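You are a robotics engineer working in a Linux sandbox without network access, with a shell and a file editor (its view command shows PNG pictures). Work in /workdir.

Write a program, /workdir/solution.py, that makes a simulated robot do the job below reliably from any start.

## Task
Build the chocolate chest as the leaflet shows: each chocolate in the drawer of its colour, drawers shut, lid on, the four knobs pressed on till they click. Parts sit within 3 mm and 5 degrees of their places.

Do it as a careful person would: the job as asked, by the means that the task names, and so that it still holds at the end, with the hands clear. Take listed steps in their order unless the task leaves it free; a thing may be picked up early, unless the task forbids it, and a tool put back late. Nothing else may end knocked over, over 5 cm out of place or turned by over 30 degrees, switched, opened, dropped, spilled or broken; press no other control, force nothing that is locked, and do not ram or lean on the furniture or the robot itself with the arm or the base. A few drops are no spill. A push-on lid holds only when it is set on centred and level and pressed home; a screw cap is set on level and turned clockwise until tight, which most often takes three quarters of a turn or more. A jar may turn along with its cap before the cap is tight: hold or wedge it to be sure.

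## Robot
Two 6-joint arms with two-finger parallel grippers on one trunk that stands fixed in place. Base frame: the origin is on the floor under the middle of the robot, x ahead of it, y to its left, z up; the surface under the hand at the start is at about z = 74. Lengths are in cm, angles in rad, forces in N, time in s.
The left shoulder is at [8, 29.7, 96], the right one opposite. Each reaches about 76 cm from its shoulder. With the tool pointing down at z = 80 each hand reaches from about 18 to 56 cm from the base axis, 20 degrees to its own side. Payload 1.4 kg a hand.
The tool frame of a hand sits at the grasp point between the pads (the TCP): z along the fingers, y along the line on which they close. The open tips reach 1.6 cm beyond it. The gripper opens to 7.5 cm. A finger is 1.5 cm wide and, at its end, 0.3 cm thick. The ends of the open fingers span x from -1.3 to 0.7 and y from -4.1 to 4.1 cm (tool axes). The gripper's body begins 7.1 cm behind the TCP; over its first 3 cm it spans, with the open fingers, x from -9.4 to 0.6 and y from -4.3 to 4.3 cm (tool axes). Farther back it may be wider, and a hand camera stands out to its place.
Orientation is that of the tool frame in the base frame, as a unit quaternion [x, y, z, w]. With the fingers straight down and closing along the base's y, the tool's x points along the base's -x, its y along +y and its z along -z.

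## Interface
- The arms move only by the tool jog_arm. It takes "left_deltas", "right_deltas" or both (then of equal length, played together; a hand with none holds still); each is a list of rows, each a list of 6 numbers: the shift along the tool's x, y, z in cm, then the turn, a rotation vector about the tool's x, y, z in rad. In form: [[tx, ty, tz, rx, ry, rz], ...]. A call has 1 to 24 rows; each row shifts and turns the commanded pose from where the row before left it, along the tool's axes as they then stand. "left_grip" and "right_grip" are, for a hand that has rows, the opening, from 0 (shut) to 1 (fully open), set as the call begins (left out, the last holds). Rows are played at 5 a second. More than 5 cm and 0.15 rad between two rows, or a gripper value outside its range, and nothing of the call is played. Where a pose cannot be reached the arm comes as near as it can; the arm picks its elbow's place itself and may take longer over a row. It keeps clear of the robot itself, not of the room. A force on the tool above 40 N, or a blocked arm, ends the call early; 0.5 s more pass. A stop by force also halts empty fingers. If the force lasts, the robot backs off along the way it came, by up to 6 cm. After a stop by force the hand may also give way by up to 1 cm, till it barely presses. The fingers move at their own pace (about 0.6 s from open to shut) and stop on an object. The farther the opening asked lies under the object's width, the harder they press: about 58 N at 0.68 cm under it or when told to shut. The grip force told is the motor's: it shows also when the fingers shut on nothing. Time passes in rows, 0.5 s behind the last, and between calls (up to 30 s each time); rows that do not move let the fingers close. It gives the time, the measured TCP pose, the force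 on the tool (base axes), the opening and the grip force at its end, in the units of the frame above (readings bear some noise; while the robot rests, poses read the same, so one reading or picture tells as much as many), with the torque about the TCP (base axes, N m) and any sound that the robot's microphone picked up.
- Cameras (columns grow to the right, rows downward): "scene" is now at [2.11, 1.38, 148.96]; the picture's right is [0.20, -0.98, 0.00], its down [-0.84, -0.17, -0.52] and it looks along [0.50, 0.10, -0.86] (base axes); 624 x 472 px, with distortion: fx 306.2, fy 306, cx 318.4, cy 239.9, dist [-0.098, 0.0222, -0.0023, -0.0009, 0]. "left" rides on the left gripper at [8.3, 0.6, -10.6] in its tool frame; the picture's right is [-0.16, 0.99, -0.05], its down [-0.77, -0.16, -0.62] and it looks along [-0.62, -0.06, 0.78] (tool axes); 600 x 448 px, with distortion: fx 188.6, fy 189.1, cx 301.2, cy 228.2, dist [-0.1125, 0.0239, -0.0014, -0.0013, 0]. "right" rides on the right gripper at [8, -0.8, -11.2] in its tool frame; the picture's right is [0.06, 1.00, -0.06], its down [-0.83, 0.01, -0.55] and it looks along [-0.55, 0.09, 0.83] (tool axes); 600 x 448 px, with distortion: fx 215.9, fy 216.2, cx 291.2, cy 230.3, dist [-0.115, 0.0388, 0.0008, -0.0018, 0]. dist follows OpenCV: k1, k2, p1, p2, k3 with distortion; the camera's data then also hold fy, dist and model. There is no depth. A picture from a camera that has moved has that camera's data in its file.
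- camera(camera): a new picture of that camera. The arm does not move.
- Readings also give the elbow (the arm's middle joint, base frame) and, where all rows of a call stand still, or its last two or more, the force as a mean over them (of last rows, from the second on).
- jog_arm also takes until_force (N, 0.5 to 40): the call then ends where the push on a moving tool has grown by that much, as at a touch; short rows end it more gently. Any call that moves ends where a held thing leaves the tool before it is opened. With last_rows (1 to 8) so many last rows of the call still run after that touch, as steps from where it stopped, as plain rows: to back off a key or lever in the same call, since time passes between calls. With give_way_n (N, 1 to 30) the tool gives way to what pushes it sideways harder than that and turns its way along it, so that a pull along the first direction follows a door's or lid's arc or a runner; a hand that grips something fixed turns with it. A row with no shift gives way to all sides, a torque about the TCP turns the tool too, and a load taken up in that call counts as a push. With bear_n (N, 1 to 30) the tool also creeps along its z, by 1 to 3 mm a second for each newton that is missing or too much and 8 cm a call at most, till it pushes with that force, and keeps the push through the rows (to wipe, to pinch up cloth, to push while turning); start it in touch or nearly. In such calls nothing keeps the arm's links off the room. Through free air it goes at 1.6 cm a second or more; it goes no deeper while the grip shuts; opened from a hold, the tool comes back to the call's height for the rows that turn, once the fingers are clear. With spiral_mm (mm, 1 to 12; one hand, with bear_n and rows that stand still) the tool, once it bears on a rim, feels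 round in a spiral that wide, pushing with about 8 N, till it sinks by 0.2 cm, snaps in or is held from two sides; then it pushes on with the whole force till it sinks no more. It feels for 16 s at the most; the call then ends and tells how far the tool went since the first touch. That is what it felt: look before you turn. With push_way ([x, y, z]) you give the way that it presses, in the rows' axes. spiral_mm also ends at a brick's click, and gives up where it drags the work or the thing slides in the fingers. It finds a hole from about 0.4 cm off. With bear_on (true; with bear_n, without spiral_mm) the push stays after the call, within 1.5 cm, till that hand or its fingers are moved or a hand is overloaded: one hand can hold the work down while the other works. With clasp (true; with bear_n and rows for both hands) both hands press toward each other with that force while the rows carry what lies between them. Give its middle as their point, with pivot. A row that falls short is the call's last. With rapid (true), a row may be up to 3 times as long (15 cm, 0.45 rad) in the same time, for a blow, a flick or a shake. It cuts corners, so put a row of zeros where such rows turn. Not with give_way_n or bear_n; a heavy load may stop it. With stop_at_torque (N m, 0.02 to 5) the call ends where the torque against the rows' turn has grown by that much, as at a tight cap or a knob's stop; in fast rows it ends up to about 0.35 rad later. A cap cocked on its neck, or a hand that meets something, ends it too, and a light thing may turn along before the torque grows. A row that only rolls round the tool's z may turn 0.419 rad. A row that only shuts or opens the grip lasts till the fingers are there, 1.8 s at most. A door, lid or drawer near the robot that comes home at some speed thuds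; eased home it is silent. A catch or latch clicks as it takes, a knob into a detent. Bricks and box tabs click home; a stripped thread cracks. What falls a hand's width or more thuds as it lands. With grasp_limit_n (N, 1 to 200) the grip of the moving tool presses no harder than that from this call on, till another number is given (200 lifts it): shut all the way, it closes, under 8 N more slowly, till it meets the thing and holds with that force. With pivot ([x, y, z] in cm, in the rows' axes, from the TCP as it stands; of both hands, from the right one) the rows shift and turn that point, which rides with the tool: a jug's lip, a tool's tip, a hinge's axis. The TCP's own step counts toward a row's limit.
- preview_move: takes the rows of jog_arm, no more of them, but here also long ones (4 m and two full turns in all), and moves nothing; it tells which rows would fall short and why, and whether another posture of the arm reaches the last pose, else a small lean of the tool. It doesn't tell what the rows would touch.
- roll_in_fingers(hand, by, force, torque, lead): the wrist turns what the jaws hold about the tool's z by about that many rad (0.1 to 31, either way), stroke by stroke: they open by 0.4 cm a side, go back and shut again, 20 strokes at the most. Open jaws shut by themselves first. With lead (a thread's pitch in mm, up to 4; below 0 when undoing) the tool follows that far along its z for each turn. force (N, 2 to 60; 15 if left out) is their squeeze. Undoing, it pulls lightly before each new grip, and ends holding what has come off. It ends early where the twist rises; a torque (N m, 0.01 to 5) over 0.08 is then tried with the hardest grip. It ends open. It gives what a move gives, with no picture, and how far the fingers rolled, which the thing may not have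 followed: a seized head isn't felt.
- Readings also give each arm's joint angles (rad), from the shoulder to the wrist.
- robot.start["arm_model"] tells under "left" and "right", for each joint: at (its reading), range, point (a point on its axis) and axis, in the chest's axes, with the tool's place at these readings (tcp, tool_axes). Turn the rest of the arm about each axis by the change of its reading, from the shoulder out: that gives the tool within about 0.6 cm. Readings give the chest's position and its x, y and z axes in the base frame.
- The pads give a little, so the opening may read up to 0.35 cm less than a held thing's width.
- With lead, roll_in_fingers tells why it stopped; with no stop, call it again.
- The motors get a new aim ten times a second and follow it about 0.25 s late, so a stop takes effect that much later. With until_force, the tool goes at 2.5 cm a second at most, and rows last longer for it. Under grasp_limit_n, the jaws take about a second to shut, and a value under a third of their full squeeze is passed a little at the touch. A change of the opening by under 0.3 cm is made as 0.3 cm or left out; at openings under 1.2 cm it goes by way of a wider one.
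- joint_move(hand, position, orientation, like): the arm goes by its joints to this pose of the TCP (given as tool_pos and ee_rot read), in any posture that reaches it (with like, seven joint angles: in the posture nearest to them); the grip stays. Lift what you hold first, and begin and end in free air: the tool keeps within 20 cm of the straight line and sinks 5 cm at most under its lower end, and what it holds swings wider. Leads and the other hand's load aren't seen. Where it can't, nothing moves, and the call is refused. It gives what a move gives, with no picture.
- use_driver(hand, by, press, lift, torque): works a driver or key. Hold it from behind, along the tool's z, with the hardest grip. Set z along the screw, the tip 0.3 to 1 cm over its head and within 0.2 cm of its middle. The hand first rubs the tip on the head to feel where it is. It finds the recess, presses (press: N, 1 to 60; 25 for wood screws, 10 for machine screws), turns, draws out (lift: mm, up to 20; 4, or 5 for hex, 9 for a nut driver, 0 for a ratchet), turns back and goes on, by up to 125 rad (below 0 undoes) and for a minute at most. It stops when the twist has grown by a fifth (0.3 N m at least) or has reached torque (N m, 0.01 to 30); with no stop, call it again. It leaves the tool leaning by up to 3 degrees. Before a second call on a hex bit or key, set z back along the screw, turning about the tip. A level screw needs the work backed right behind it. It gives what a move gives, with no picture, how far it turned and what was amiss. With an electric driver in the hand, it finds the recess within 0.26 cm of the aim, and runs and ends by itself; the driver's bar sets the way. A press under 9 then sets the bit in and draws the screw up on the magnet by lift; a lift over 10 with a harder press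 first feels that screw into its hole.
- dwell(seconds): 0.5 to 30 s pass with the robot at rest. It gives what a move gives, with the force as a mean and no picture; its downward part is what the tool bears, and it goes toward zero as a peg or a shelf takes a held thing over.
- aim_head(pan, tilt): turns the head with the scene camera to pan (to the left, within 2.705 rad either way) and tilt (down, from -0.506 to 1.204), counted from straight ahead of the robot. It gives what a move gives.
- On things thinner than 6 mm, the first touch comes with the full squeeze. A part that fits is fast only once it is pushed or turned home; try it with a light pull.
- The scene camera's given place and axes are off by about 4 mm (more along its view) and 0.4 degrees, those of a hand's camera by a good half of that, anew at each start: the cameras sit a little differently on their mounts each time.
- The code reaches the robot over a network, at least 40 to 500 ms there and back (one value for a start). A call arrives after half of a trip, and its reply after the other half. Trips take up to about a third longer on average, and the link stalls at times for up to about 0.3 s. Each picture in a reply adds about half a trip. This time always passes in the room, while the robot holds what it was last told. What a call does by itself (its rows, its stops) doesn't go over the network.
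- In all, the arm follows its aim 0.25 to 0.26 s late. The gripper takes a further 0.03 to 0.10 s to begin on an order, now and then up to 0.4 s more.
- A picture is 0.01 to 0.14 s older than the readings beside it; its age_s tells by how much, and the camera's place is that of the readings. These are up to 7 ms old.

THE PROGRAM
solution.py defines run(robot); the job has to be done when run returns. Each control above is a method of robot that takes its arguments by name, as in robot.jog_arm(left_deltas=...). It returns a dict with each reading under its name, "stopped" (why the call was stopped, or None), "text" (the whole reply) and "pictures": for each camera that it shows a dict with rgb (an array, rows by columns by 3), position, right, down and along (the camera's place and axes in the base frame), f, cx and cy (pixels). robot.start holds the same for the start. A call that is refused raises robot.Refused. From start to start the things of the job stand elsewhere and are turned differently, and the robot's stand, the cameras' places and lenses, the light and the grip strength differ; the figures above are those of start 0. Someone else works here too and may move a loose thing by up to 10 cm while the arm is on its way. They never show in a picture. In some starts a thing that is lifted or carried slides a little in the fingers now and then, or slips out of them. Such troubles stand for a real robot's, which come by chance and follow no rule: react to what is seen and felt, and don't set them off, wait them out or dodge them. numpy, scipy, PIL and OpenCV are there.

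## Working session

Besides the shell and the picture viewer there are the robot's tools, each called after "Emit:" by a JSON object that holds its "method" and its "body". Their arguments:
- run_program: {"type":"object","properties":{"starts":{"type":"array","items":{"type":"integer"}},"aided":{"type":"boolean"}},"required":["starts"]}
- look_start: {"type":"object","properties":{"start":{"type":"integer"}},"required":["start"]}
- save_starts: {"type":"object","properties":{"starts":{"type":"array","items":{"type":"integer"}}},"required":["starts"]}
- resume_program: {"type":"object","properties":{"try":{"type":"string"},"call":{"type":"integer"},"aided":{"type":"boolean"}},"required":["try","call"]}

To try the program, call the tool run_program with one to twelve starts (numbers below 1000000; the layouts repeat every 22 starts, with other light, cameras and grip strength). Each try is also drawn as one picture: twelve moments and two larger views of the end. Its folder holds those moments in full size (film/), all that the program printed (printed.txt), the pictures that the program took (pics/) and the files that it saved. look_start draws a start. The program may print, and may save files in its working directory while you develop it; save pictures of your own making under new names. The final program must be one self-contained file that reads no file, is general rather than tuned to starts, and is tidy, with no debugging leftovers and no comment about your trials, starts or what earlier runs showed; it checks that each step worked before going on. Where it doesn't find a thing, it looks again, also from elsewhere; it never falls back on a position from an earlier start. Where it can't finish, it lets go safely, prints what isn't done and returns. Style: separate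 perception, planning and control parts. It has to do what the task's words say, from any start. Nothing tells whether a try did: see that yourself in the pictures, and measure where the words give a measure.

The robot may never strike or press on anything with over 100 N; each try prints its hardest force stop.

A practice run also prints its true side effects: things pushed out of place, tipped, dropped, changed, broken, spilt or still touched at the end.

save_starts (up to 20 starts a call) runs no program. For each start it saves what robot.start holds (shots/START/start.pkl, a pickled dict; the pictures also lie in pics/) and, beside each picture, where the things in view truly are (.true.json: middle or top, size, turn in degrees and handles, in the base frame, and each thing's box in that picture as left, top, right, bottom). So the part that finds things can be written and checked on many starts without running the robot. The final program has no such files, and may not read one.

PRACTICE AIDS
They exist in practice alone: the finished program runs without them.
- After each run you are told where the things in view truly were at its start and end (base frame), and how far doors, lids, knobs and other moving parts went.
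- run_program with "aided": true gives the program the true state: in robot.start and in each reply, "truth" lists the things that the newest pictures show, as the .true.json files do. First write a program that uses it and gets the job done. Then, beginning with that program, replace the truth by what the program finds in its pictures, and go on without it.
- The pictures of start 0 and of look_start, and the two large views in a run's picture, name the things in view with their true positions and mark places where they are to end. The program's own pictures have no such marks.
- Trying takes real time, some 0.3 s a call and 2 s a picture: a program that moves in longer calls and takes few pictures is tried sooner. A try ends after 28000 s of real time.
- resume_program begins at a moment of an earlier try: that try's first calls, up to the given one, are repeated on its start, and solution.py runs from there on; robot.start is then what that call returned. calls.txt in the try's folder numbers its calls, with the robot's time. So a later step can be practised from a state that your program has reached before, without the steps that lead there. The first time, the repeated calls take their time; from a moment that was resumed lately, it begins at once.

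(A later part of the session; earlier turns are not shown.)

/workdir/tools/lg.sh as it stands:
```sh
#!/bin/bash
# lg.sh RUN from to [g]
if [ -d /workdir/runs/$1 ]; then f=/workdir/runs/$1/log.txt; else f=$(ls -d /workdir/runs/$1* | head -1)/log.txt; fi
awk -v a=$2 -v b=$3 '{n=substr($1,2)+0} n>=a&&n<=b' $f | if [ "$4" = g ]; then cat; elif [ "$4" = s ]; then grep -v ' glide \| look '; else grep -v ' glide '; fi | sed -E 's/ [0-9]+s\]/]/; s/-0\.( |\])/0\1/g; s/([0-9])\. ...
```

```bash
cd /workdir && cat dev/hooks.py
```

```text
import pickle,os,time,sys,traceback
class Spy:
    def __init__(s,robot):s.r=robot;s.start=robot.start;s.Refused=robot.Refused;s.n=0;s.clock=robot.start.get('clock',0);s.truth=None
    def __getattr__(s,k):
        if k.startswith('__'):raise AttributeError(k)
        def f(**kw):
            s.n+=1
            try:r=getattr(s.r,k)(**kw)
            except s.Refused as e:s.n-=1;log('REFUSED',k,e);raise
            s.clock=r.get('clock',s.clock);s.truth=r.get('truth',s.truth) if k=='camera' else s.truth
            if k!='camera':s.last=r
            if k=='camera':s.sum=int(np.asarray(r['pictures'][kw['camera']]['rgb']).sum(dtype='i8'))
            if r.get('stopped'):log('STOP',r['stopped'][:150])
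            extra=[l for l in r['text'].split('\n') if l and not l.startswith(('clock','left','right','chest','head'))]
            if extra and k!='camera' and not r.get('stopped') and not (len(extra)==1 and 'stops so far' in extra[0]):log('TEXT',' | '.join(extra)[:260])
            return r
        return f
SPY=None
def log(*a):
    with open('log.txt','a') as f:print('[%d %.0fs]'%(SPY.n,SPY.clock),*[round(float(x),2) if isinstance(x,(float,np.floating)) else x for x in a],file=f)
def mm(T):return (untwist(T)*([10]*3+[57.3]*3)).round(1)
_track=track
def track(view,focus=(),**kw):
    B=view.belief;C0=view.camera()[0];before={p:p.local.copy() for p in focus}
    _track(view,focus,**kw)
    if view.name!='scene':
        log('look',view.name[0],mm(inv(C0)@view.camera()[0]),sum(f.good for f in view.fits.values()),*['| %s %s'%(p.name,'%d %.2f %.2f %.2f %s'%(f.good,f.support,f.fill,f.shown,mm(inv(before[p])@p.local)) if (f:=view.fits.get(p)) else 'unseen') for p in dict.fromkeys(focus)])
    dump(view,focus)
def dump(view,focus):
    B=view.belief;os.makedirs('ov',exist_ok=True)
    placed=view.bodies()
    pickle.dump((view.name,view.lens.gain,view.told,inv(view.camera()[0])@pose(Z*(B.table+MAT)),B.arms[view.name].gap if view.name!='scene' else 0,
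        [((k.kind,k.flavour) if isinstance(k,Part) else k,T,s,view.confirms(k),k in view.fits,k in focus) for k,(sh,T,s) in placed.items() if isinstance(k,Part) or k==view.name],SPY.sum,view.camera()[0],SPY.truth),open('ov/%03d.pkl'%SPY.n,'wb'))
def wrap_method(cls,name,pre=None,post=None):
    f=getattr(cls,name)
    def g(s,*a,**k):
        if pre:pre(s,*a,**k)
        r=f(s,*a,**k)
        if post:post(s,r,*a,**k)
        return r
    g.__name__=name;setattr(cls,name,g)
wrap_method(Worker,'approach',lambda s,a,p,g:log('PICK',p.name,a.hand,g.style,g.point,g.pitch,round(57.3*norm(rot_log(g.lean))),'at',where(s.belief,p)))
wrap_method(Worker,'take_hold',lambda s,a,p,g:log('gap',a.gap,'of',g.width*s.belief.scale,SPY.last[a.hand+'_grasp_force']))
wrap_method(Worker,'set_down',lambda s,a,p,T:log('SETDOWN',p.name,T[:2,3].round(),round(math.degrees(yaw_of(T))),T[2,:3].round(1)))
wrap_method(Observer,'survey',None,lambda s,r:log('SURVEY missing',[p.name for p in s.belief.parts if not p.located],'wall',s.belief.walls[0],'off',offs(s.belief)))
wrap_method(Observer,'look_at',lambda s,p,*a,**k:log('LOOKAT',p.round()))
def where(B,p):
    T=B.pose(p);return '%s %d up %s'%((T[:3,3]-Z*B.table).round(1),math.degrees(yaw_of(T)),T[2,:3].round(1))
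def offs(B):
    L=parse_truth(SPY.truth or []);out=[]
    for p in B.located():
        m=apply(B.pose(p),p.shape.middle*B.scale);c=[(norm(m-t['centre']),T) for k,T,t in L if k==p.name]
        if c:
            d,T=min(c,key=lambda x:x[0]);a=0 if p.is_round else abs(math.degrees(wrap(yaw_of(T)-yaw_of(B.pose(p)),math.pi*(1+(p.kind=='carcass')))))
            if d>1.5 or a>12:out.append('%s %.1f %d'%(p.name,d,a))
    return out
_mo=make_out
def make_out(view,part,table,spot=None):
    t=time.process_time();r=_mo(view,part,table,spot);seen={}
    for g in sorted(part.glimpses[0] if part.glimpses else [],key=lambda g:-g.score):seen.setdefault('askew' if g.askew else '%d%d%d'%tuple(g.pose[2,:3].round()),round(float(g.score),2))
    m=apply(view.belief.pose(part),part.shape.middle);tr=sorted([(round(float(norm(m-t['centre'])),1),t['yaw'],t['tilt']) for k,T,t in parse_truth(SPY.truth or []) if k==part.name])[:1]
    log('FIND',part.name,r,*([view.fits[part].merit,where(view.belief,part)] if r else []),*['%s:%s'%x for x in seen.items()],'%.0fs'%(time.process_time()-t),'true',*tr)
    dump(view,[part])
    return r
def true_seat(job,step):
    L=parse_truth(SPY.truth or []);B=job.belief;C=[T for k,T,t in L if k=='carcass']
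    if not C:return
    want=B.scaled(step.seat) if step.parent is job.carcass else B.scaled([s.seat for s in job.steps if s.part is step.parent][0])@B.scaled(step.seat)
    want=apply(want,step.part.shape.middle*B.scale)
    c=[((apply(inv(C[0]),t['centre'])-want)*10,t['tilt']) for k,T,t in L if k==step.part.name]
    if c:e,t=min(c,key=lambda x:norm(x[0]));log('TRUE',step.part.name,e.round(1),t)
def _steer(s,r,arm,p,par,local,pts,step):
    pl=s.place_on(par,local);R=s.belief.pose(par)[:3,:3];k=s.belief.scale
    e=(apply(s.belief.pose(p),pts*k)-apply(pl,pts*k))@R*10
    log('STEER',p.name,step.offset[1:3,3],r,e[0].round(1),e[-1].round(1),'F',np.round(SPY.last[arm.hand+'_ft_force']))
wrap_method(Fitter,'steer',None,_steer)
wrap_method(Fitter,'insert',None,lambda s,r,st:log('INSERTED',st.part.name,mm(inv(s.belief.scaled(st.seat))@st.part.local)))
wrap_method(Fitter,'push_home',None,lambda s,r,st:log('SHUT',st.part.name,mm(inv(s.belief.scaled(st.seat))@st.part.local)))
wrap_method(Builder,'fit',None,lambda s,r,st:true_seat(s,st))
wrap_method(Arm,'relax',lambda s:log('RELAX',s.hand,((s.aim-s.q)*1000).round()))
def _glide(s,r,poses,*a,**k):
    q=s.motors(poses[-1])
    log('  glide',s.hand[0],r,'left',mm(inv(poses[-1])@s.tool),'aim-q',((s.aim-s.q)*1000).round().astype(int),'way',getattr(s,'way',np.zeros(6)).astype(int),'dq',None if q is None else ((q-s.q)*1000).round().astype(int),'q2 %.2f'%s.q[2])
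wrap_method(Arm,'glide',None,_glide)
wrap_method(Arm,'nudge',None,lambda s,r,T,c:_glide(s,'nudge',[T]))
_print=print
def print(*a,**k):
    if 'file' not in k:
        log('PRINT',*a)
        if sys.exception() and not isinstance(sys.exception(),Trouble):log('EXC',traceback.format_exc())
    _print(*a,**k)
def checkpoint(job,name):
    job.arms['left'].send([job.arms['left'].aim]);job.link.robot=None
    class P(pickle.Pickler):
        def persistent_id(s,o):
            return o.__name__ if isinstance(o,type) and globals().get(o.__name__) is o and (o is Step or o.__module__==Part.__module__) else None
    f='/workdir/ck/%.1f_%.2f.pkl'%(SPY.clock,SPY.last['left_tool_pos'][0]);P(open(f,'wb')).dump((job,name,SPY.n))
    job.link.robot=SPY
    log('CHECKPOINT',name)
def refresh(job):
    for p in job.belief.parts:p.shape=shape_of(p.kind,p.flavour);[p.__dict__.setdefault(k,v) for k,v in vars(Part(p.kind,p.flavour)).items()]
    d=[s.part.flavour for s in job.steps if s.part.kind=='drawer'];job.steps=job.leaflet_steps([d[1],d[0],d[3],d[2]])
def restore(robot):
    import glob
    class U(pickle.Unpickler):
        def persistent_load(s,n):return globals()[n]
    key=lambda f:(lambda c,x:abs(c-robot.start['clock'])+5*abs(x-robot.start['left_tool_pos'][0]))(*map(float,os.path.basename(f)[:-4].split('_')))
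    f=min(sorted(glob.glob('/workdir/ck/*.pkl'),key=os.path.getmtime)[::-1],key=key);job,name,SPY.n=U(open(f,'rb')).load();log('RESTORED',f,name,key(f))
    job.link.robot=SPY;refresh(job)
    return job,name
def run(robot):
    global SPY
    SPY=Spy(robot);t0=time.process_time()
    job,name=restore(robot) if robot.start.get('clock',0)>1 else (Builder(SPY),None)
    try:experiment(job,name)
    except Exception:
        log(traceback.format_exc());_print(traceback.format_exc()[-700:])
    _print('cpu %.0f calls %d'%(time.process_time()-t0,SPY.n))
_clasp=clasp
def clasp(rest,forces):
    r=_clasp(rest,forces);log('CLASP',norm(list(forces.values())[0]),r,next(iter(rest)).link.clicks,*[mm(inv(forward(a.hand,q))@forward(a.hand,a.q)) for a,q in rest.items()],*[np.round(SPY.last[h+'_ft_force']) for h in HANDS]);return r
_rl=read_leaflet
def read_leaflet(v):
    r=_rl(v);log('LEAFLET',[(''.join(c[0] for c in o),round(s,2)) for o,s in Counter(r).most_common(2)]);return r
```

```bash
cd /workdir && tools/lg.sh 071_start1035 54 419 s | cut -c1-150 | grep -v "STEER div" | head -80; python3 tools/ov.py 071_start1035 2 330 4 446 451 456 457 460 464 470 474
```

```text
[54] CHECKPOINT -1
[55] SURVEY missing [] wall [0.01 -1 0 59.64] off []
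[55] PICK knob right round [0 0 1.65] 45 0 at [36.7 -6.2 0] 1 up [0 0 1]
[62] gap 1.65 of 1.78 60.8
[64] SETDOWN knob [28 14] 30 [0 0 1]
[74] PICK knob right round [0 0 1.65] 45 0 at [43.7 -5.9 0] 0 up [0 0 1]
[81] gap 1.65 of 1.78 60.5
[83] SETDOWN knob [30 24] 30 [0 0 1]
[96] PICK knob right round [0 0 1.65] 45 0 at [50.6 -4.1 0] -1 up [0 0 1]
[107] gap 1.66 of 1.77 59.8
[109] SETDOWN knob [46 -16] 0 [0 0 1]
[121] PICK carcass left wall [-6.31 1 7.9] 42 0 at [52.1 8.6 0] -98 up [0 0 1]
[131] gap 0.27 of 0.33 60.0
[133] SETDOWN carcass [42 -2] -132 [0 0 1]
[145] PICK divider left faces [0 0 2.7] 30 0 at [56.4 42.5 0.7] 0 up [0 0 1]
[155] gap 0.32 of 0.29 7.1
[186] INSERTED divider [0.1 0.3 0.4 -0.1 0.1 -0.7]
[198] SHUT divider [0.1 0.3 0.5 -0.3 -0.3 -0.6]
[198] TRUE divider [0.1 0.9 -0.2] 1
[199] CHECKPOINT 0
[203] SURVEY missing [] wall [0.01 -1 0 59.64] off []
[203] PICK green drawer left sides [0 2.5 1.7] -25 0 at [39.7 17.6 0] 76 up [0 0 1]
[212] gap 5.47 of 5.56 4.7
[214] SETDOWN green drawer [50 16] 180 [0 0 1]
[225] PICK green drawer left sides [0 -2.8 1.7] 36 0 at [49.7 15.7 0] -179 up [0 0 1]
[239] gap 5.49 of 5.56 6.0
[263] STEER green drawer [-7.3 0.5] True [-1.1 1.7 0.8] [-0.7 2 1.3] F [-1 0 0]
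[267] STEER green drawer [-5.8 0.45] False [-0.3 -9.2 -4.5] [0 -8.9 -5] F [-2 2 1]
[285] STEER green drawer [-7.3 0.5] True [-0.9 -0.3 0.6] [-0.9 -0.3 0.1] F [0 1 0]
[289] STEER green drawer [-5.8 0.45] False [-0.8 -8.9 -4.4] [-0.6 -8.7 -3.7] F [-1 0 0]
[307] STEER green drawer [-7.3 0.5] True [0 -1.2 -0.1] [0.1 -1.2 -0.1] F [0 0 0]
[309] STEER green drawer [-5.8 0.45] True [0.6 0.6 0.3] [0.6 0.6 -0.8] F [-1 1 1]
[311] STEER green drawer [-4.5 0.3] True [0.4 -0.7 -1.2] [0.5 -0.7 -1.9] F [0 2 1]
[313] STEER green drawer [-2.6 0.05] True [1 -1.8 -0.4] [0.9 -1.8 -1.4] F [-1 1 2]
[316] INSERTED green drawer [0.9 -29.5 0.2 0.3 0.3 -0.3]
[326] SHUT green drawer [1.1 0.9 0 0.1 0.1 0.3]
[326] TRUE green drawer [1.3 0.8 -0.4] 90
[327] CHECKPOINT 1
[333] SURVEY missing [] wall [0.01 -1 0 59.64] off []
[333] PICK red drawer left sides [0 -2.8 1.7] 36 0 at [56.5 31.2 0] -107 up [0 0 1]
[342] gap 5.47 of 5.57 6.4
[354] STEER red drawer [-7.3 0.5] True [0 0.7 -0.5] [-0.1 0.6 0.2] F [0 0 0]
[356] STEER red drawer [-5.8 0.45] True [-0.3 0.8 -0.3] [-0.7 0.5 -0.2] F [-1 0 0]
[358] STEER red drawer [-4.5 0.3] True [-0.4 1 0.7] [-0.9 0.6 0.3] F [-1 1 0]
[360] STEER red drawer [-2.6 0.05] True [0.2 0.4 0.4] [-0.3 0 0.5] F [-1 1 1]
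[363] INSERTED red drawer [-0.2 -26.7 0.6 0.4 0.1 0.1]
[373] SHUT red drawer [-0.5 1 0 0.1 0 -0.3]
[373] TRUE red drawer [0.2 0.9 -0.5] 90
[374] CHECKPOINT 2
[378] SURVEY missing [] wall [0.01 -1 0 59.64] off []
[378] PICK green choc right round [0 0 1.55] 10 0 at [52.3 -10.4 0] 2 up [0 0 1]
[387] gap 2.78 of 2.84 2.4
[398] STEER green choc [-0.07 3.4] True [-0.4 0 0.8] [-0.4 0 0.8] F [0 0 0]
[402] STEER green choc [-0.07 1.2] True [-0.3 -0.4 1.3] [-0.3 -0.4 1.3] F [0 0 -1]
[406] STEER green choc [-0.07 0.45] True [0 -0.2 -0.3] [0 -0.2 -0.3] F [0 0 0]
[408] STEER green choc [0 0.2] True [-1 0 -0.7] [-1 0 -0.7] F [-1 0 -1]
[411] LOOKAT [41 -4 76]
[414] INSERTED green choc [-0.3 -0.2 1.3 -0.3 -0.5 155.1]
[414] TRUE green choc [0.7 0.3 -0.2] 0
[415] CHECKPOINT 3
[419] SURVEY missing [] wall [0.01 -1 0 59.64] off []
[419] PICK red choc left round [0 0 1.55] 42 0 at [60.3 4.9 0] -6 up [0 0 1]
```

View /tmp/ov.png

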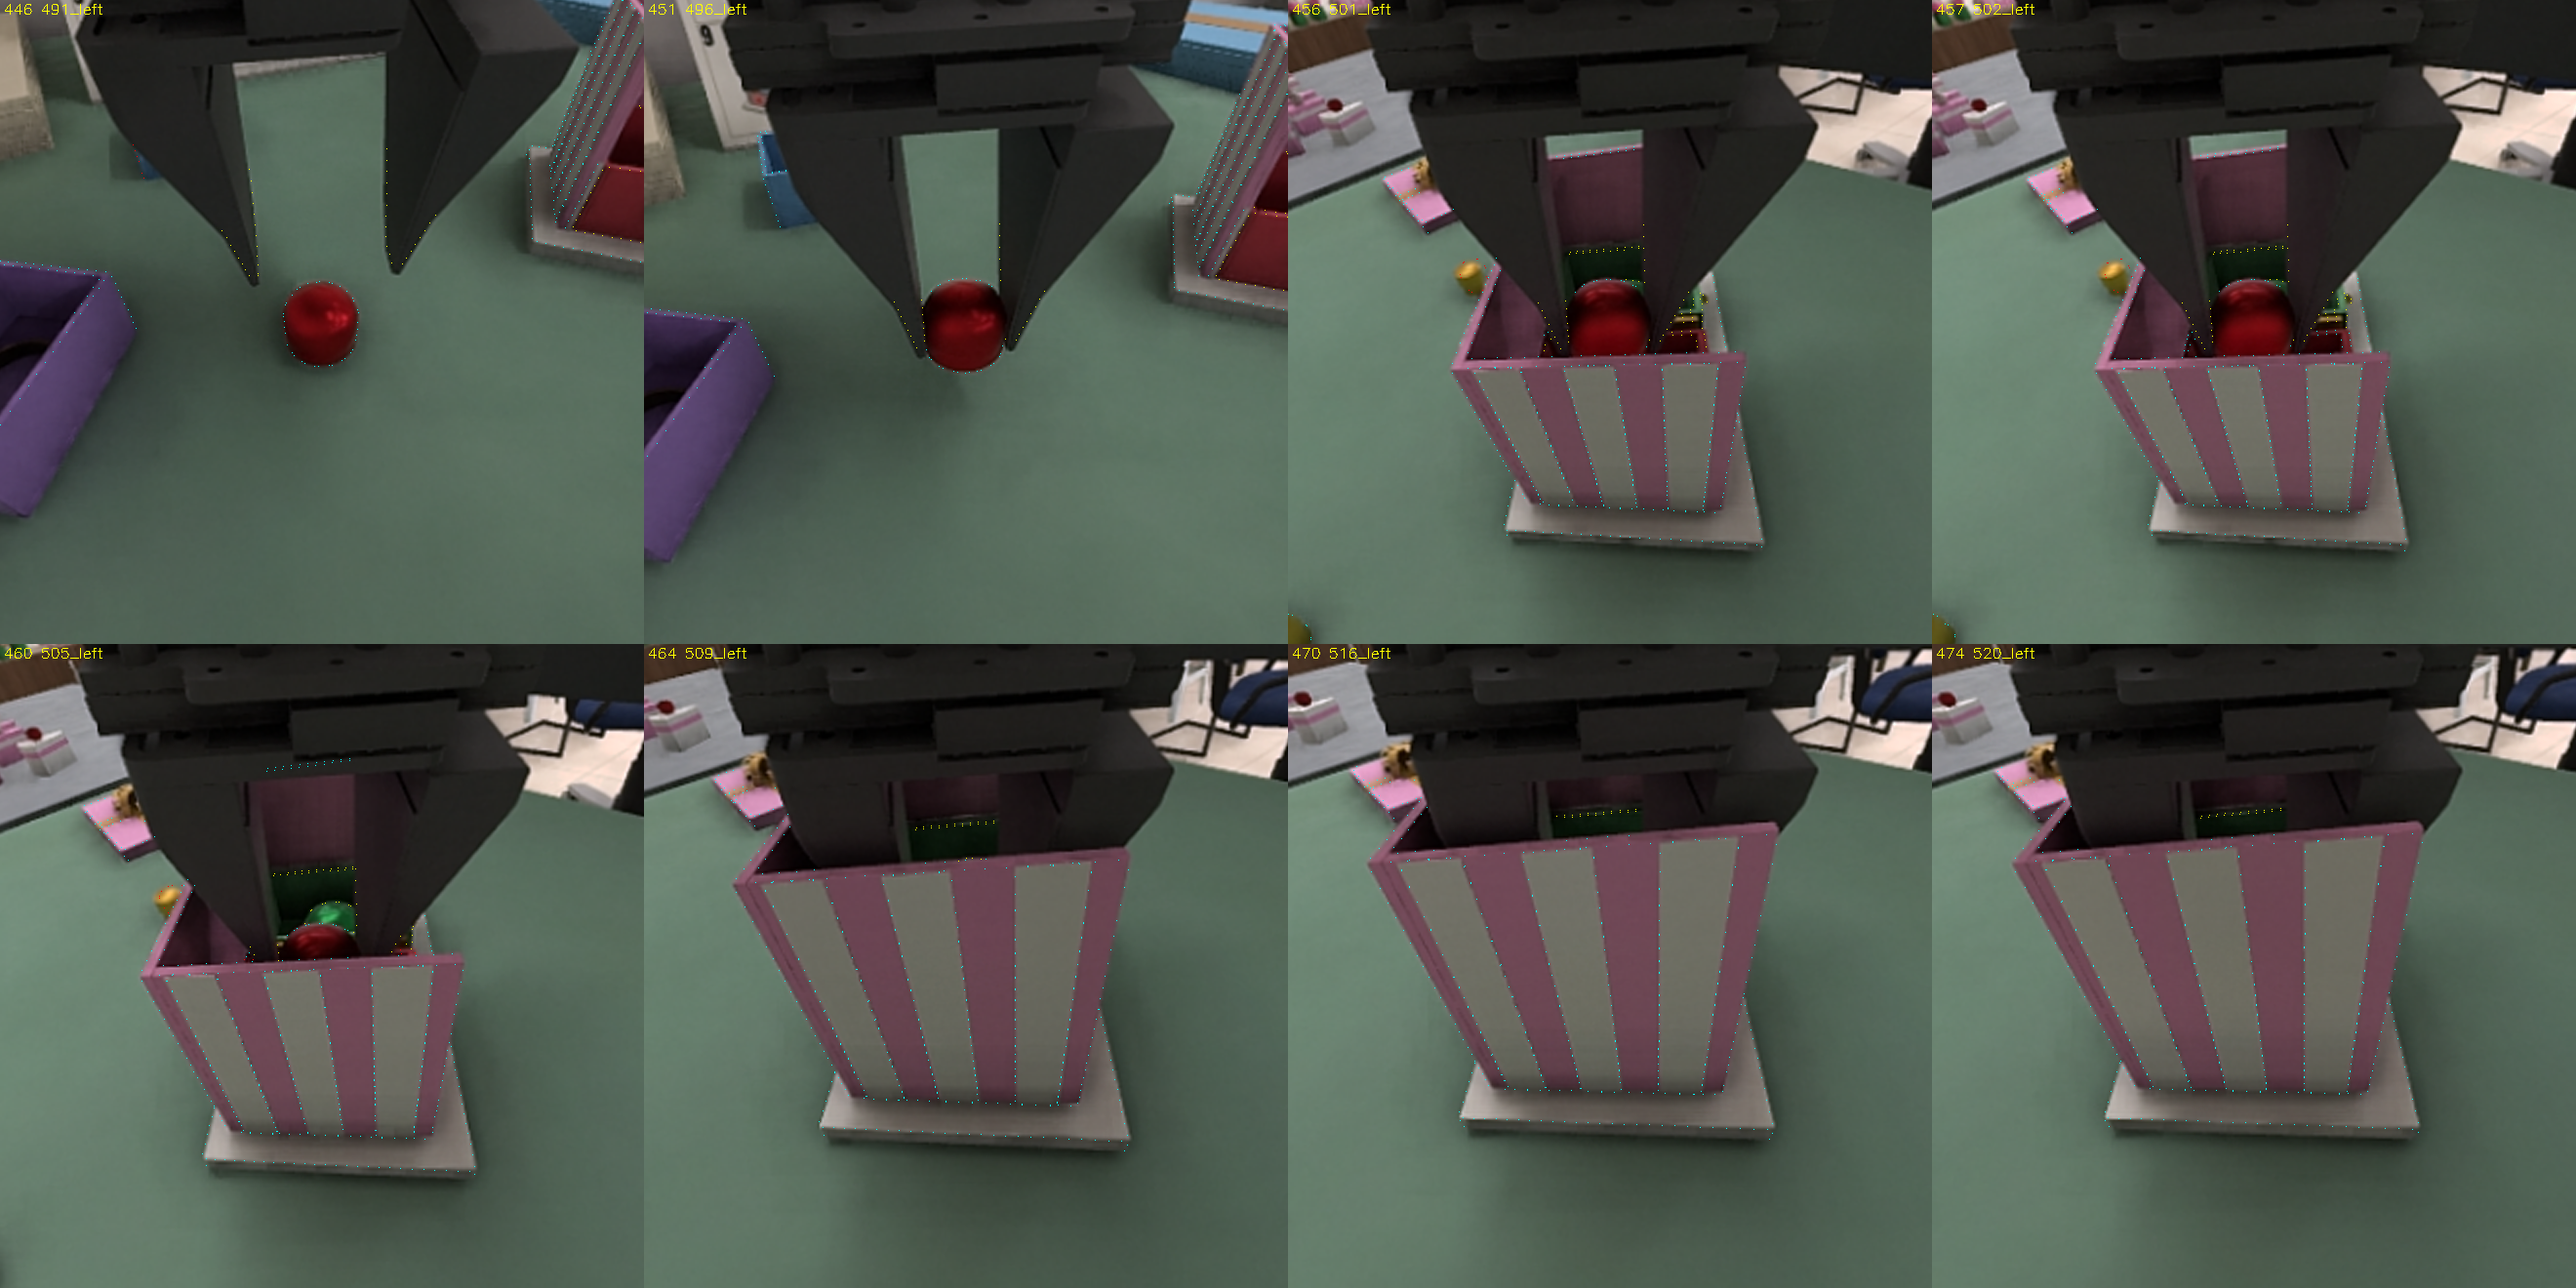

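```bash
cd /workdir && cat src/h_planning.py
```

```text
# =============================================================================
# Planning 1: room for the arms
# =============================================================================

PARKED = {hand: np.array([0.65 * side, -0.75, 0.15, -0.2, 0, 0]) for hand, side in zip(HANDS, (1, -1))}
FULLY_OPEN = 7.5


class Room:
    """What one arm has to keep clear of. `moved` gives other poses for parts, or None for gone."""

    def __init__(self, belief, hand, moved=None, with_other_arm=True):
        self.belief, self.hand = belief, hand
        poses = {part: belief.pose(part) for part in belief.located()}
        for part, T in (moved or {}).items():
            for kin in belief.family(part):
                poses[kin] = None if T is None else T @ inv(belief.pose(part)) @ belief.pose(kin)
        self.bodies = [(part.shape, T, belief.scale) for part, T in poses.items() if T is not None]
        self.bodies += [MOUNTING_BOARD] + belief.robot_bodies(other(hand)) * with_other_arm
        self.middles = np.array([apply(T, shape.middle * k) for shape, T, k in self.bodies])
        self.radii = np.array([shape.radius * k for shape, _, k in self.bodies])
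        self.bounds = np.array([[0, 0, 1, -belief.table], *belief.walls])

    def around(self, body, limit, table=True):
        shape, T, scale = body
        if table:
            planes = self.bounds @ T
            limit = min(limit, (shape.skin @ planes[:, :3].T * scale + planes[:, 3]).min())
        apart = norm(self.middles - apply(T, shape.middle * scale), axis=1) - self.radii
        for index in np.nonzero(apart < shape.radius * scale + limit)[0]:
            limit = gap_between(body, self.bodies[index], limit)
        return limit

    def clearance(self, q, gap, load=(), limit=1.5):
        """Room round the arm at motor angles q; camera and links need more than the fingers."""
        bodies = self.belief.robot_bodies(self.hand, q, gap)
        carried = [((shape, bodies[0][1] @ local, self.belief.scale), 0) for shape, local in load]
        for body, extra in [*zip(bodies[:2] + bodies[-2:], (0, 0.2, 0, 0.5)), *carried]:
            limit = self.around(body, limit + extra) - extra
            if limit < 0:
                break
        return limit

    def raised(self, q, height):
        """A posture with the tool higher up, leaning ahead if the arm is too short otherwise."""
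        T = forward(self.hand, q)
        for lean in (0, 0.15, 0.3, 0.5):
            R = rot_exp(-lean * rot_z(q[0])[:, 1]) @ T[:3, :3]
            higher = inverse(self.hand, pose(T[:3, 3] + Z * height, R), 0.02)
            if higher is not None and higher[2] > -1.1:
                return higher
        return q - np.eye(6)[1] * height / 40

    def route(self, start, goal, gap, load=()):
        """Postures to pass through, by straight moves of the joints."""
        ends = [self.clearance(q, gap, load) for q in (start, goal)]
        tools = [forward(self.hand, q) for q in (start, goal)]
        best, best_excess = None, -np.inf
        for level in (None, 8, 12, 16, 21, 27):
            way = [start, goal]
            if level:
                way[1:1] = [self.raised(q, max(self.belief.table + level - T[2, 3], 0))
                            for q, T in zip(way, tools)]
            excess = np.inf
            for a, b in zip(way, way[1:]):
                for q in np.linspace(a, b, int(abs(b - a) @ JOINT_LEVERS / 2.5) + 2)[1:]:
                    place = forward(self.hand, q)[:3, 3]
                    needed = min(1.4, *(end - 0.15 + 0.12 * norm(place - T[:3, 3])
                                        for end, T in zip(ends, tools)))
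                    excess = min(excess, self.clearance(q, gap, load) - needed)
                    if excess < best_excess:
                        break
            if excess >= 0:
                return way[1:]
            if excess > best_excess:
                best, best_excess = way[1:], excess
        return best


JOINT_LEVERS = np.array([45, 35, 30, 20, 15, 8])


def posture_cost(q):
    """Grows toward the joints' limits, a stretched elbow and a wrist bent far aside."""
    return (max(0, 0.3 - joint_room(q)) * 6 + max(0, -0.3 - q[2]) ** 2 * 4
            + max(0, abs(q[4]) - 0.7) * 3 + 0.1 * abs(q[5]))


def posture(belief, hand, T, margin=0.05):
    q = belief.motors_for(hand, T, margin)
    return q if q is not None and q[2] > -1.2 + margin and abs(q[4]) < 1.3 else None


# =============================================================================
# Planning 2: grasps, and ways to get a part from one grasp to another
# =============================================================================

PAD_POINT = np.array([-0.1, PAD_MIDDLE, 0.85])
ON_THE_SIDE = [rot_x(rad(angle)) for angle in (90, 108, -108)]
WORK_DEPTH = 65


def pinches(style, points, closing, width, spare, pitches, cost=0.0, leans=(0,), short=0.0, press=None):
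    """Grasps that close along `closing` on each point, from above or pitched about that axis.

    A lean tips the pads out of true as they close, for more reach; the part then follows them.
    The pads stay `short` of the point. Before they close they move on by `press`, into touch.
    """
    for point, side, pitch, lean in itertools.product(points, (1, -1), pitches, leans):
        heading = math.atan2(-side * closing[0], side * closing[1])
        axes = tool_axes(heading, rad(pitch), side * closing[2] * QUARTER)
        yield SimpleNamespace(style=style, point=point - axes[:, 2] * short, width=width, spare=spare,
                              axes=axes, heading=heading, pitch=pitch, press=press,
                              lean=rot_exp(np.cross(Z, closing) * rad(lean)),
                              cost=cost + 0.25 * abs(lean) + 0.03 * lean ** 2)


_, PEG_GRASP = pinches("peg", [(0, -4.45, 1.45)], X, 0.4, 2.4, (42,), press=0.35 * Y)


@lru_cache(maxsize=None)
def upright_grasps(kind):
    slopes = (-25, 0, 15, 30, 42, 53)
    if kind == "carcass":
        sides = [(x, y, 7.9) for x in (-6.31, 6.31) for y in (-1.2, 1.0)]
        return [*pinches("wall", sides, X, 0.32, 2.5, slopes, 0.3),
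                *pinches("wall", [(x, 3.66, 7.9) for x in (-3, 0, 3)], Y, 0.32, 2.5, slopes),
                *pinches("wall", [(x, 0, 8.95) for x in (-6.31, 6.31)], X, 0.32, 2.0, slopes, 2.3),
                *pinches("wall", [(x, 3.66, 8.95) for x in (-2, 2)], Y, 0.32, 2.0, slopes, 2.0)]
    if kind == "divider":
        return [*pinches("faces", [(0, y, 2.7) for y in (-2.3, -1.2, 0, 1.2, 2.3)], X, 0.28, 2.0,
                         (20, 30, 42), leans=(0, -4, 4, -8, 8, -11, 11, -14, 14))]
    if kind == "drawer":
        return [*pinches("sides", [(0, y, 1.7) for y in (-2.8, 0, 2.5)], X, 5.33, 2.0, slopes + (36,)),
                *pinches("wall", [(x, 0, 2.3) for x in (-2.56, 2.56)], X, 0.2, 2.0, slopes, 0.7),
                *pinches("wall", [(0, 3.28, 2.3)], Y, 0.2, 2.0, slopes, 0.7),
                *pinches("wall", [(0, -3.22, 3.0)], Y, 0.32, 1.6, slopes, 2.0)]
    if kind == "shelf":
        return [*pinches("middle", [(0, y, 2.4) for y in (-1.2, 0, 1.2)], X, 0.72, 2.5, slopes),
                *pinches("wall", [(x, 0, 2.4) for x in (-5.97, 5.97)], X, 0.2, 2.0, slopes, 1.0),
                *pinches("ends", [(0, 0, 2.4)], Y, 6.42, 2.0, slopes, 1.5)]
    point, width, spare, slopes = {"lid": (2.15 * Z, 3.6, 3.4, (0, 15, 30, 42)),
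                                   "chocolate": (1.55 * Z, 2.72, 1.8, (0, 10, 20, 30, 42)),
                                   "knob": (1.65 * Z, 1.7, 1.8, (-40, 0, 20, 35, 45))}[kind]
    return [grasp for closing in [rot_z(k * math.pi / 12) @ X for k in range(12)] for grasp in (
        *pinches("round", [point], closing, width, spare, slopes),
        *pinches("round", [point], closing, width, spare, (48, 52, 54.5), short=0.2))]


@lru_cache(maxsize=None)
def turning_grasps(kind):
    """Grasps from all round, for parts that have fallen over."""
    around = [quarter + pitch for quarter in range(-180, 180, 90) for pitch in (0, 20, 40, 50, 70)]
    if kind == "carcass":
        sides = [(x, y, 8.0) for x in (-6.31, 6.31) for y in (-2.2, 0.5)]
        return [*pinches("wall", sides, X, 0.32, 2.5, around, 0.5),
                *pinches("wall", [(x, 3.66, 8.2) for x in (-2, 2)], Y, 0.32, 2.5, around, 0.5)]
    if kind == "drawer":
        return [*pinches("sides", [(0, y, 1.65) for y in (-2.0, 2.0)], X, 5.33, 2.0, around, 0.5),
                *pinches("sides", [(x, 2.0, 1.65) for x in (-2.45, 2.45)], Z, 3.29, 2.5, around, 1.0)]
    if kind == "shelf":
        return [*pinches("middle", [(0, y, 2.2) for y in (-2.0, 2.0)], X, 0.72, 2.5, around, 0.5),
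                *pinches("ends", [(x, 0, 1.0) for x in (-5.9, 0, 5.9)], Y, 6.42, 2.0, around, 1.5)]
    if kind == "divider":
        return [grasp for side in (1, -1)
                for grasp in pinches("edges", [(side * 0.95, y, 1.72) for y in (-2, 0, 2)], Z, 3.44,
                                     1.6, around, 1.0, press=-0.55 * side * X)
                if grasp.axes[0, 2] * side < -0.6]
    if kind == "lid":
        return []
    points, width, length = {"chocolate": ([Z], 2.72, 2.27),
                             "knob": ([1.25 * Z, 0.95 * Z], 1.7, 1.84)}[kind]
    return [grasp for short in (0.15, 0.5) for grasp in (
        *pinches("round", points, X, width, 2.2, around, 0.3 + short, short=short),
        *pinches("ends", [Z * length / 2], Z, length, 2.2, around, 2.0 + short, short=short))]


def lies_upright(belief, part):
    return tilt_of(belief.pose(part)) < 0.15


def lies_flat(belief, part):
    return part.kind == "divider" and abs(belief.pose(part)[2, 0]) > 0.95


def tool_in_part(grasp, scale):
    axes = grasp.lean @ grasp.axes
    return pose(grasp.point * scale - axes @ PAD_POINT, axes)


def settled(grasp):
    return SimpleNamespace(**{**vars(grasp), "lean": np.eye(3), "cost": 0.0})


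def opening_for(grasp, scale, spare=None):
    return min(grasp.width * scale + (spare or grasp.spare), FULLY_OPEN)


def backed_off(T, distance, way=None):
    return shifted(T, unit(Z - T[:3, 2] if way is None else way) * distance)


def is_hidden(target, eye, bodies):
    line = target + np.outer(np.arange(4, norm(eye - target), 0.25), unit(eye - target))
    line = np.c_[line, np.ones(len(line))].T
    return any((moved_planes(shape.planes, T, k) @ line).max(axis=1).min() < 0
               for shape, T, k in bodies if norm(apply(T, shape.middle * k) - target) > 2)


def grasp_cost(room, grasp, T, margin, spare=None, way=None):
    """How awkward a grasp is with the part at T; None if it cannot be made.

    The jaws stand `spare` wider than the part, and the hand comes and goes along `way`.
    """
    belief = room.belief
    tool = T @ tool_in_part(grasp, belief.scale)
    if tool[2, 2] > -0.45:
        return None
    at, before = (posture(belief, room.hand, U, margin) for U in (tool, backed_off(tool, 3, way)))
    if at is None or before is None:
        return None
    opening = opening_for(grasp, belief.scale, spare)
    if room.clearance(at, opening, limit=0.3) < 0.05:
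        return None
    aside = room.around(belief.robot_bodies(room.hand, at, opening)[0], 0.6, table=False)
    above = room.clearance(before, opening, limit=0.6)
    if above < 0.1:
        return None
    blind = is_hidden(T[:3, 3], (tool @ belief.mounts[room.hand])[:3, 3], [MOUNTING_BOARD])
    return (grasp.cost + max(posture_cost(at), posture_cost(before)) + 3 * (0.6 - min(aside, above))
            + 8 * max(0, abs(tool[2, 1]) - 0.25) + 20 * max(0, tool[2, 2] + 0.7) + 3 * blind)


class FreeGround:
    """The room that the table has for a part, apart from some points that are to stay clear."""

    def __init__(self, belief, part, table, keep_out):
        self.belief, self.part, self.table = belief, part, table
        others = [footprint(belief, p) for p in belief.located() if p.root() is not part]
        self.crowd = KDTree(np.vstack(others + [keep_out]))

    def room(self, points):
        return np.min([self.crowd.query(points)[0], inside(self.table, points) - 3,
                       WORK_DEPTH - points[:, 0]], axis=0)

    def spots(self):
        """Places for the part's middle, spread apart, the roomiest first."""
        spots = np.mgrid[24:57:2, -32:57:2].reshape(2, -1).T.astype(float)
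        halves = (self.part.shape.high - self.part.shape.low)[:2] * self.belief.scale / 2
        room, chosen = self.room(spots), []
        merit = np.minimum(room - norm(halves), 6) - 0.08 * norm(spots - (36, 12), axis=1)
        if self.part.parent in HANDS:
            merit -= 0.3 * np.maximum(norm(spots - ARM_BASE[self.part.parent][:2], axis=1) - 45, 0)
        for k in np.argsort(-merit):
            if room[k] > halves.min() + 1.2 and all(norm(spots[k] - spot) > 8 for spot in chosen):
                chosen.append(spots[k])
        return chosen[:7]

    def stations(self):
        """Poses (and their costs) in which the part can be let go."""
        belief, part = self.belief, self.part
        spots, turns, stations = self.spots(), [UPRIGHT], []
        if not lies_upright(belief, part):
            spots = spots[:3]
            turns = [UPRIGHT, rot_x(rad(14)), rot_x(rad(-14))] * (part.kind != "divider")
            turns += ON_THE_SIDE if part.is_round else TIPPED[part.kind]
        for R, spot, yaw in itertools.product(turns, spots, np.arange(12) * math.pi / 6):
            T = pose((*spot, belief.table), rot_z(yaw)) @ resting(part.shape, R, belief.scale)
            room = self.room(footprint(belief, part, T)).min()
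            if room > 1.2:
                stations.append((T, 0.3 * max(0, 5 - room) + 0.5 * (R is not UPRIGHT)))
        return stations


def plan_transfer(belief, part, hands, end_cost, stations, avoid=()):
    """The cheapest way to a grasp that `end_cost(hand, grasp)` accepts.

    The part may be set down at `stations` (pose, cost) on the way. Gives the first leg as
    (hand, grasp, station pose or None if that grasp is the last), or None.
    """
    grasps = upright_grasps(part.kind) + turning_grasps(part.kind) * (not lies_upright(belief, part))
    options = list(itertools.product(hands, grasps))
    tools = np.array([tool_in_part(grasp, belief.scale) for _, grasp in options])
    places = [(belief.pose(part), 0.0)] + list(stations)
    ending = np.array([np.inf if (c := end_cost(hand, settled(grasp))) is None else c
                       for hand, grasp in options])
    costs = np.full((len(places), len(options)), np.inf)
    checked, rooms = set(), {}

    def estimate(place):
        for k, ((hand, grasp), tool) in enumerate(zip(options, places[place][0] @ tools)):
            if tool[2, 2] < -0.45 and (q := posture(belief, hand, tool)) is not None:
                costs[place, k] = grasp.cost + posture_cost(q)

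    def check(place, k):
        hand, grasp = options[k]
        if (place, hand) not in rooms:
            rooms[place, hand] = Room(belief, hand, {part: places[place][0]}, part.parent in HANDS)
        cost = grasp_cost(rooms[place, hand], grasp, places[place][0], 0.14 if place else 0.05)
        failures = sum(h == hand and g is grasp for h, g in avoid)
        costs[place, k] = np.inf if cost is None else cost + 1.5 * failures
        checked.add((place, k))

    def cheapest():
        tolls = np.array([np.inf] + [4 + toll for _, toll in stations])[:, None]
        held, history = [costs[0]], []
        for _ in range(3):
            down = held[-1] + costs + tolls
            up = down.min(axis=1, keepdims=True) + costs
            history.append((down.argmin(axis=1), up.argmin(axis=0)))
            held.append(up.min(axis=0))
        total = np.array(held) + ending
        stops, k = np.unravel_index(total.argmin(), total.shape)
        steps = []
        for brought_by, taken_at in history[:stops][::-1]:
            place = taken_at[k]
            steps[:0] = [(place, brought_by[place]), (place, k)]
            k = brought_by[place]
        return total.min(), [(0, k)] + steps

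    for batch in ([0], range(1, len(places))):
        for place in batch:
            estimate(place)
        total, steps = cheapest()
        while total < np.inf and not checked.issuperset(steps):
            for step in set(steps) - checked:
                check(*step)
            total, steps = cheapest()
        if total < 4 + ending.min():
            break
    if total == np.inf:
        return None
    return *options[steps[0][1]], places[steps[1][0]][0] if len(steps) > 1 else None


def plan_pick(belief, part, *arguments):
    """Like plan_transfer; a round part on its head has no front, so it is tried in several turns."""
    for _ in range(6 if part.is_round and tilt_of(belief.pose(part)) > 3 else 0):
        if leg := plan_transfer(belief, part, *arguments):
            return leg
        part.local = part.local @ pose(R=rot_z(rad(75)))
    return plan_transfer(belief, part, *arguments)


STROKE_ANGLES = [*itertools.product((-90, -45, 0, 45, 90), (0, 20, 40), (0,)),
                 *itertools.product((-20, 0, 20), (60,), (-90, 90))]


def stroke_ways(belief, room, part):
    """The shifts over the table that bring a part into the open, with the room gained."""
    T, ways = shifted(belief.pose(part), 0.3 * Z), []
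    for k, length in itertools.product(range(24), (6, 9.5)):
        way = rot_z(k * math.pi / 12) @ X * length
        gaps = [room.around((part.shape, shifted(T, way * share), belief.scale), 4, table=False)
                for share in np.linspace(0, 1, 7)]
        if min(gaps) > min(gaps[0], 0.15) - 0.15:
            ways.append((way, gaps[-1] - 0.1 * length - 5 * (gaps[-1] < 0.6)))
    return ways


def plan_stroke(belief, part):
    """How shut fingertips can draw a part into the open: the hand, and its first and last pose.

    They bear on a plate that lies flat, and push any other part from behind.
    """
    T, scale, choices = belief.pose(part), belief.scale, []
    skin, middle = apply(T, part.shape.skin * scale), apply(T, part.shape.middle * scale)
    rooms = {hand: Room(belief, hand, {part: None}, False) for hand in HANDS}
    for hand, (way, gain) in itertools.product(HANDS, stroke_ways(belief, rooms["left"], part)):
        touch = middle + (0.55 * Z if lies_flat(belief, part)
                          else unit(way) * (((skin - middle) @ unit(way)).min() - 1.2))
        for turn, pitch, roll in np.radians(STROKE_ANGLES):
            azimuth = math.atan2(*(middle - ARM_BASE[hand])[1::-1])
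            R = tool_axes(azimuth + turn, pitch) @ rot_z(roll)
            tools = [pose(touch + way * k / 3 - R[:, 2] * FINGER_TIP, R) for k in range(4)]
            postures = [posture(belief, hand, tool) for tool in tools]
            if all(q is not None for q in postures):
                cost = 0.3 * norm(tools[-1][:2, 3] - (38, 10)) - gain + posture_cost(postures[0])
                choices.append((cost, hand, tools, postures))
    for _, hand, tools, postures in sorted(choices, key=lambda choice: choice[0]):
        if (all(rooms[hand].clearance(q, 0) > 0.1 for q in postures)
                and Room(belief, hand, None, False).clearance(postures[0], 0) > -0.1):
            return hand, tools[0], tools[-1]
    return None


def plan_tipping(belief, hand, drawer, spots):
    """Postures that turn a held drawer over above one of some spots, as low as the hand allows."""
    room, load = Room(belief, hand, {drawer: None}, False), [(drawer.shape, drawer.local)]
    middle, choices = apply(drawer.local, drawer.shape.middle), []

    def lowest(spot, angles):
        pitch, side, roll = np.radians(angles)
        R = rot_y(-pitch) @ rot_x(side) @ rot_z(roll) @ TOOL_DOWN
        span = spot - ARM_BASE[hand][:2]
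        aside = (R @ (middle - WRIST_IN_TOOL))[1] / norm(span)
        R = rot_z(math.atan2(span[1], span[0]) - math.asin(np.clip(aside, -1, 1))) @ R
        for height in np.arange(5, 13, 0.7):
            q = inverse(hand, pose(np.append(spot, belief.table + height) - R @ middle, R), 0.02)
            if q is not None and room.clearance(q, belief.arms[hand].gap, load) > 0.9:
                return height + 20 * (R @ drawer.local[:3, 2])[2], q
        return np.inf, None

    for spot, pitch, side in itertools.product(spots, (-20, 0, 20), (-1, 1)):
        angles = pitch, 85 * side, -(90 + pitch) * side
        costs, way = zip(*(lowest(spot, step) for step in np.linspace((40, 0, 0), angles, 9)))
        if max(costs) < np.inf:
            choices.append((costs[-1], list(way)))
    return min(choices, key=lambda choice: choice[0], default=(0, None))[1]


def plan_view(belief, hand, target, distance, unlike=(), room_needed=3.0, along=None):
    """A posture from which the hand's camera sees a point, if wanted roughly along a line."""
    room, mount = Room(belief, hand), belief.mounts[hand]
    azimuth = math.atan2(*(target - ARM_BASE[hand])[1::-1])
    choices = []
    for turn, pitch, slant in itertools.product(range(-100, 101, 25), (-20, 0, 20, 40, 55), (8, 22)):
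        R = tool_axes(azimuth + rad(turn), rad(pitch))
        sight = R @ rot_y(-rad(slant)) @ Z
        q = posture(belief, hand, pose(target - sight * distance - R @ mount[:3, 3], R), 0.1)
        if q is not None and sight[2] < -0.45:
            sameness = sum(math.exp(-norm(q[3:] - seen[3:]) ** 2 / 0.6) for seen in unlike)
            askew = 0 if along is None else 1 - abs(sight @ along)
            choices.append((posture_cost(q) + 0.2 * norm(q - belief.arms[hand].q) + 3 * sameness
                            + 5 * askew, q, sight))
    for _, q, sight in sorted(choices, key=lambda choice: choice[0]):
        if (not is_hidden(target, target - sight * distance, room.bodies)
                and room.clearance(q, FULLY_OPEN, limit=room_needed + 0.1) > room_needed):
            return q
    return None


def work_zone(home, scale):
    """Points that cover the ground needed under and in front of the chest."""
    spots = np.mgrid[-8.25:8.3:1.5, -13:5.1:1, 0:1].reshape(3, -1).T
    return apply(home, spots * scale)[:, :2]


def footprint(belief, part, T=None):
    return apply(belief.pose(part) if T is None else T, part.shape.skin[::7] * belief.scale)[:, :2]


def in_the_way(belief, carcass, home, margin=2.0):
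    zone = work_zone(home, belief.scale)
    return [part for part in belief.located() if part is not carcass and part.parent is None
            and norm(footprint(belief, part)[:, None] - zone, axis=2).min() < margin]


def plan_home(belief, carcass, table):
    """Where to build: within reach of both hands, the open front toward the left shoulder."""
    choices = []
    for reach, bearing in itertools.product((45, 46.5, 48), np.radians(range(-48, -22, 3))):
        spot = ARM_BASE["left"] * (1, 1, 0) + rot_z(bearing)[:, 0] * reach + Z * belief.table
        home = pose(spot, rot_z(bearing - QUARTER))
        camera_x = apply(home, (3.1, -25, 0))[0]
        cost = (sum(9 if part.kind == "stand" else 1 for part in in_the_way(belief, carcass, home))
                + 0.1 * abs(reach - 45) + 0.3 * max(0, norm((spot - ARM_BASE["right"])[:2]) - 46)
                + 2 * max(0, 20.5 - camera_x)
                + max(0, 3 - inside(table, footprint(belief, carcass, home)).min()))
        choices.append((cost, home))
    return min(choices, key=lambda choice: choice[0])[1]
```

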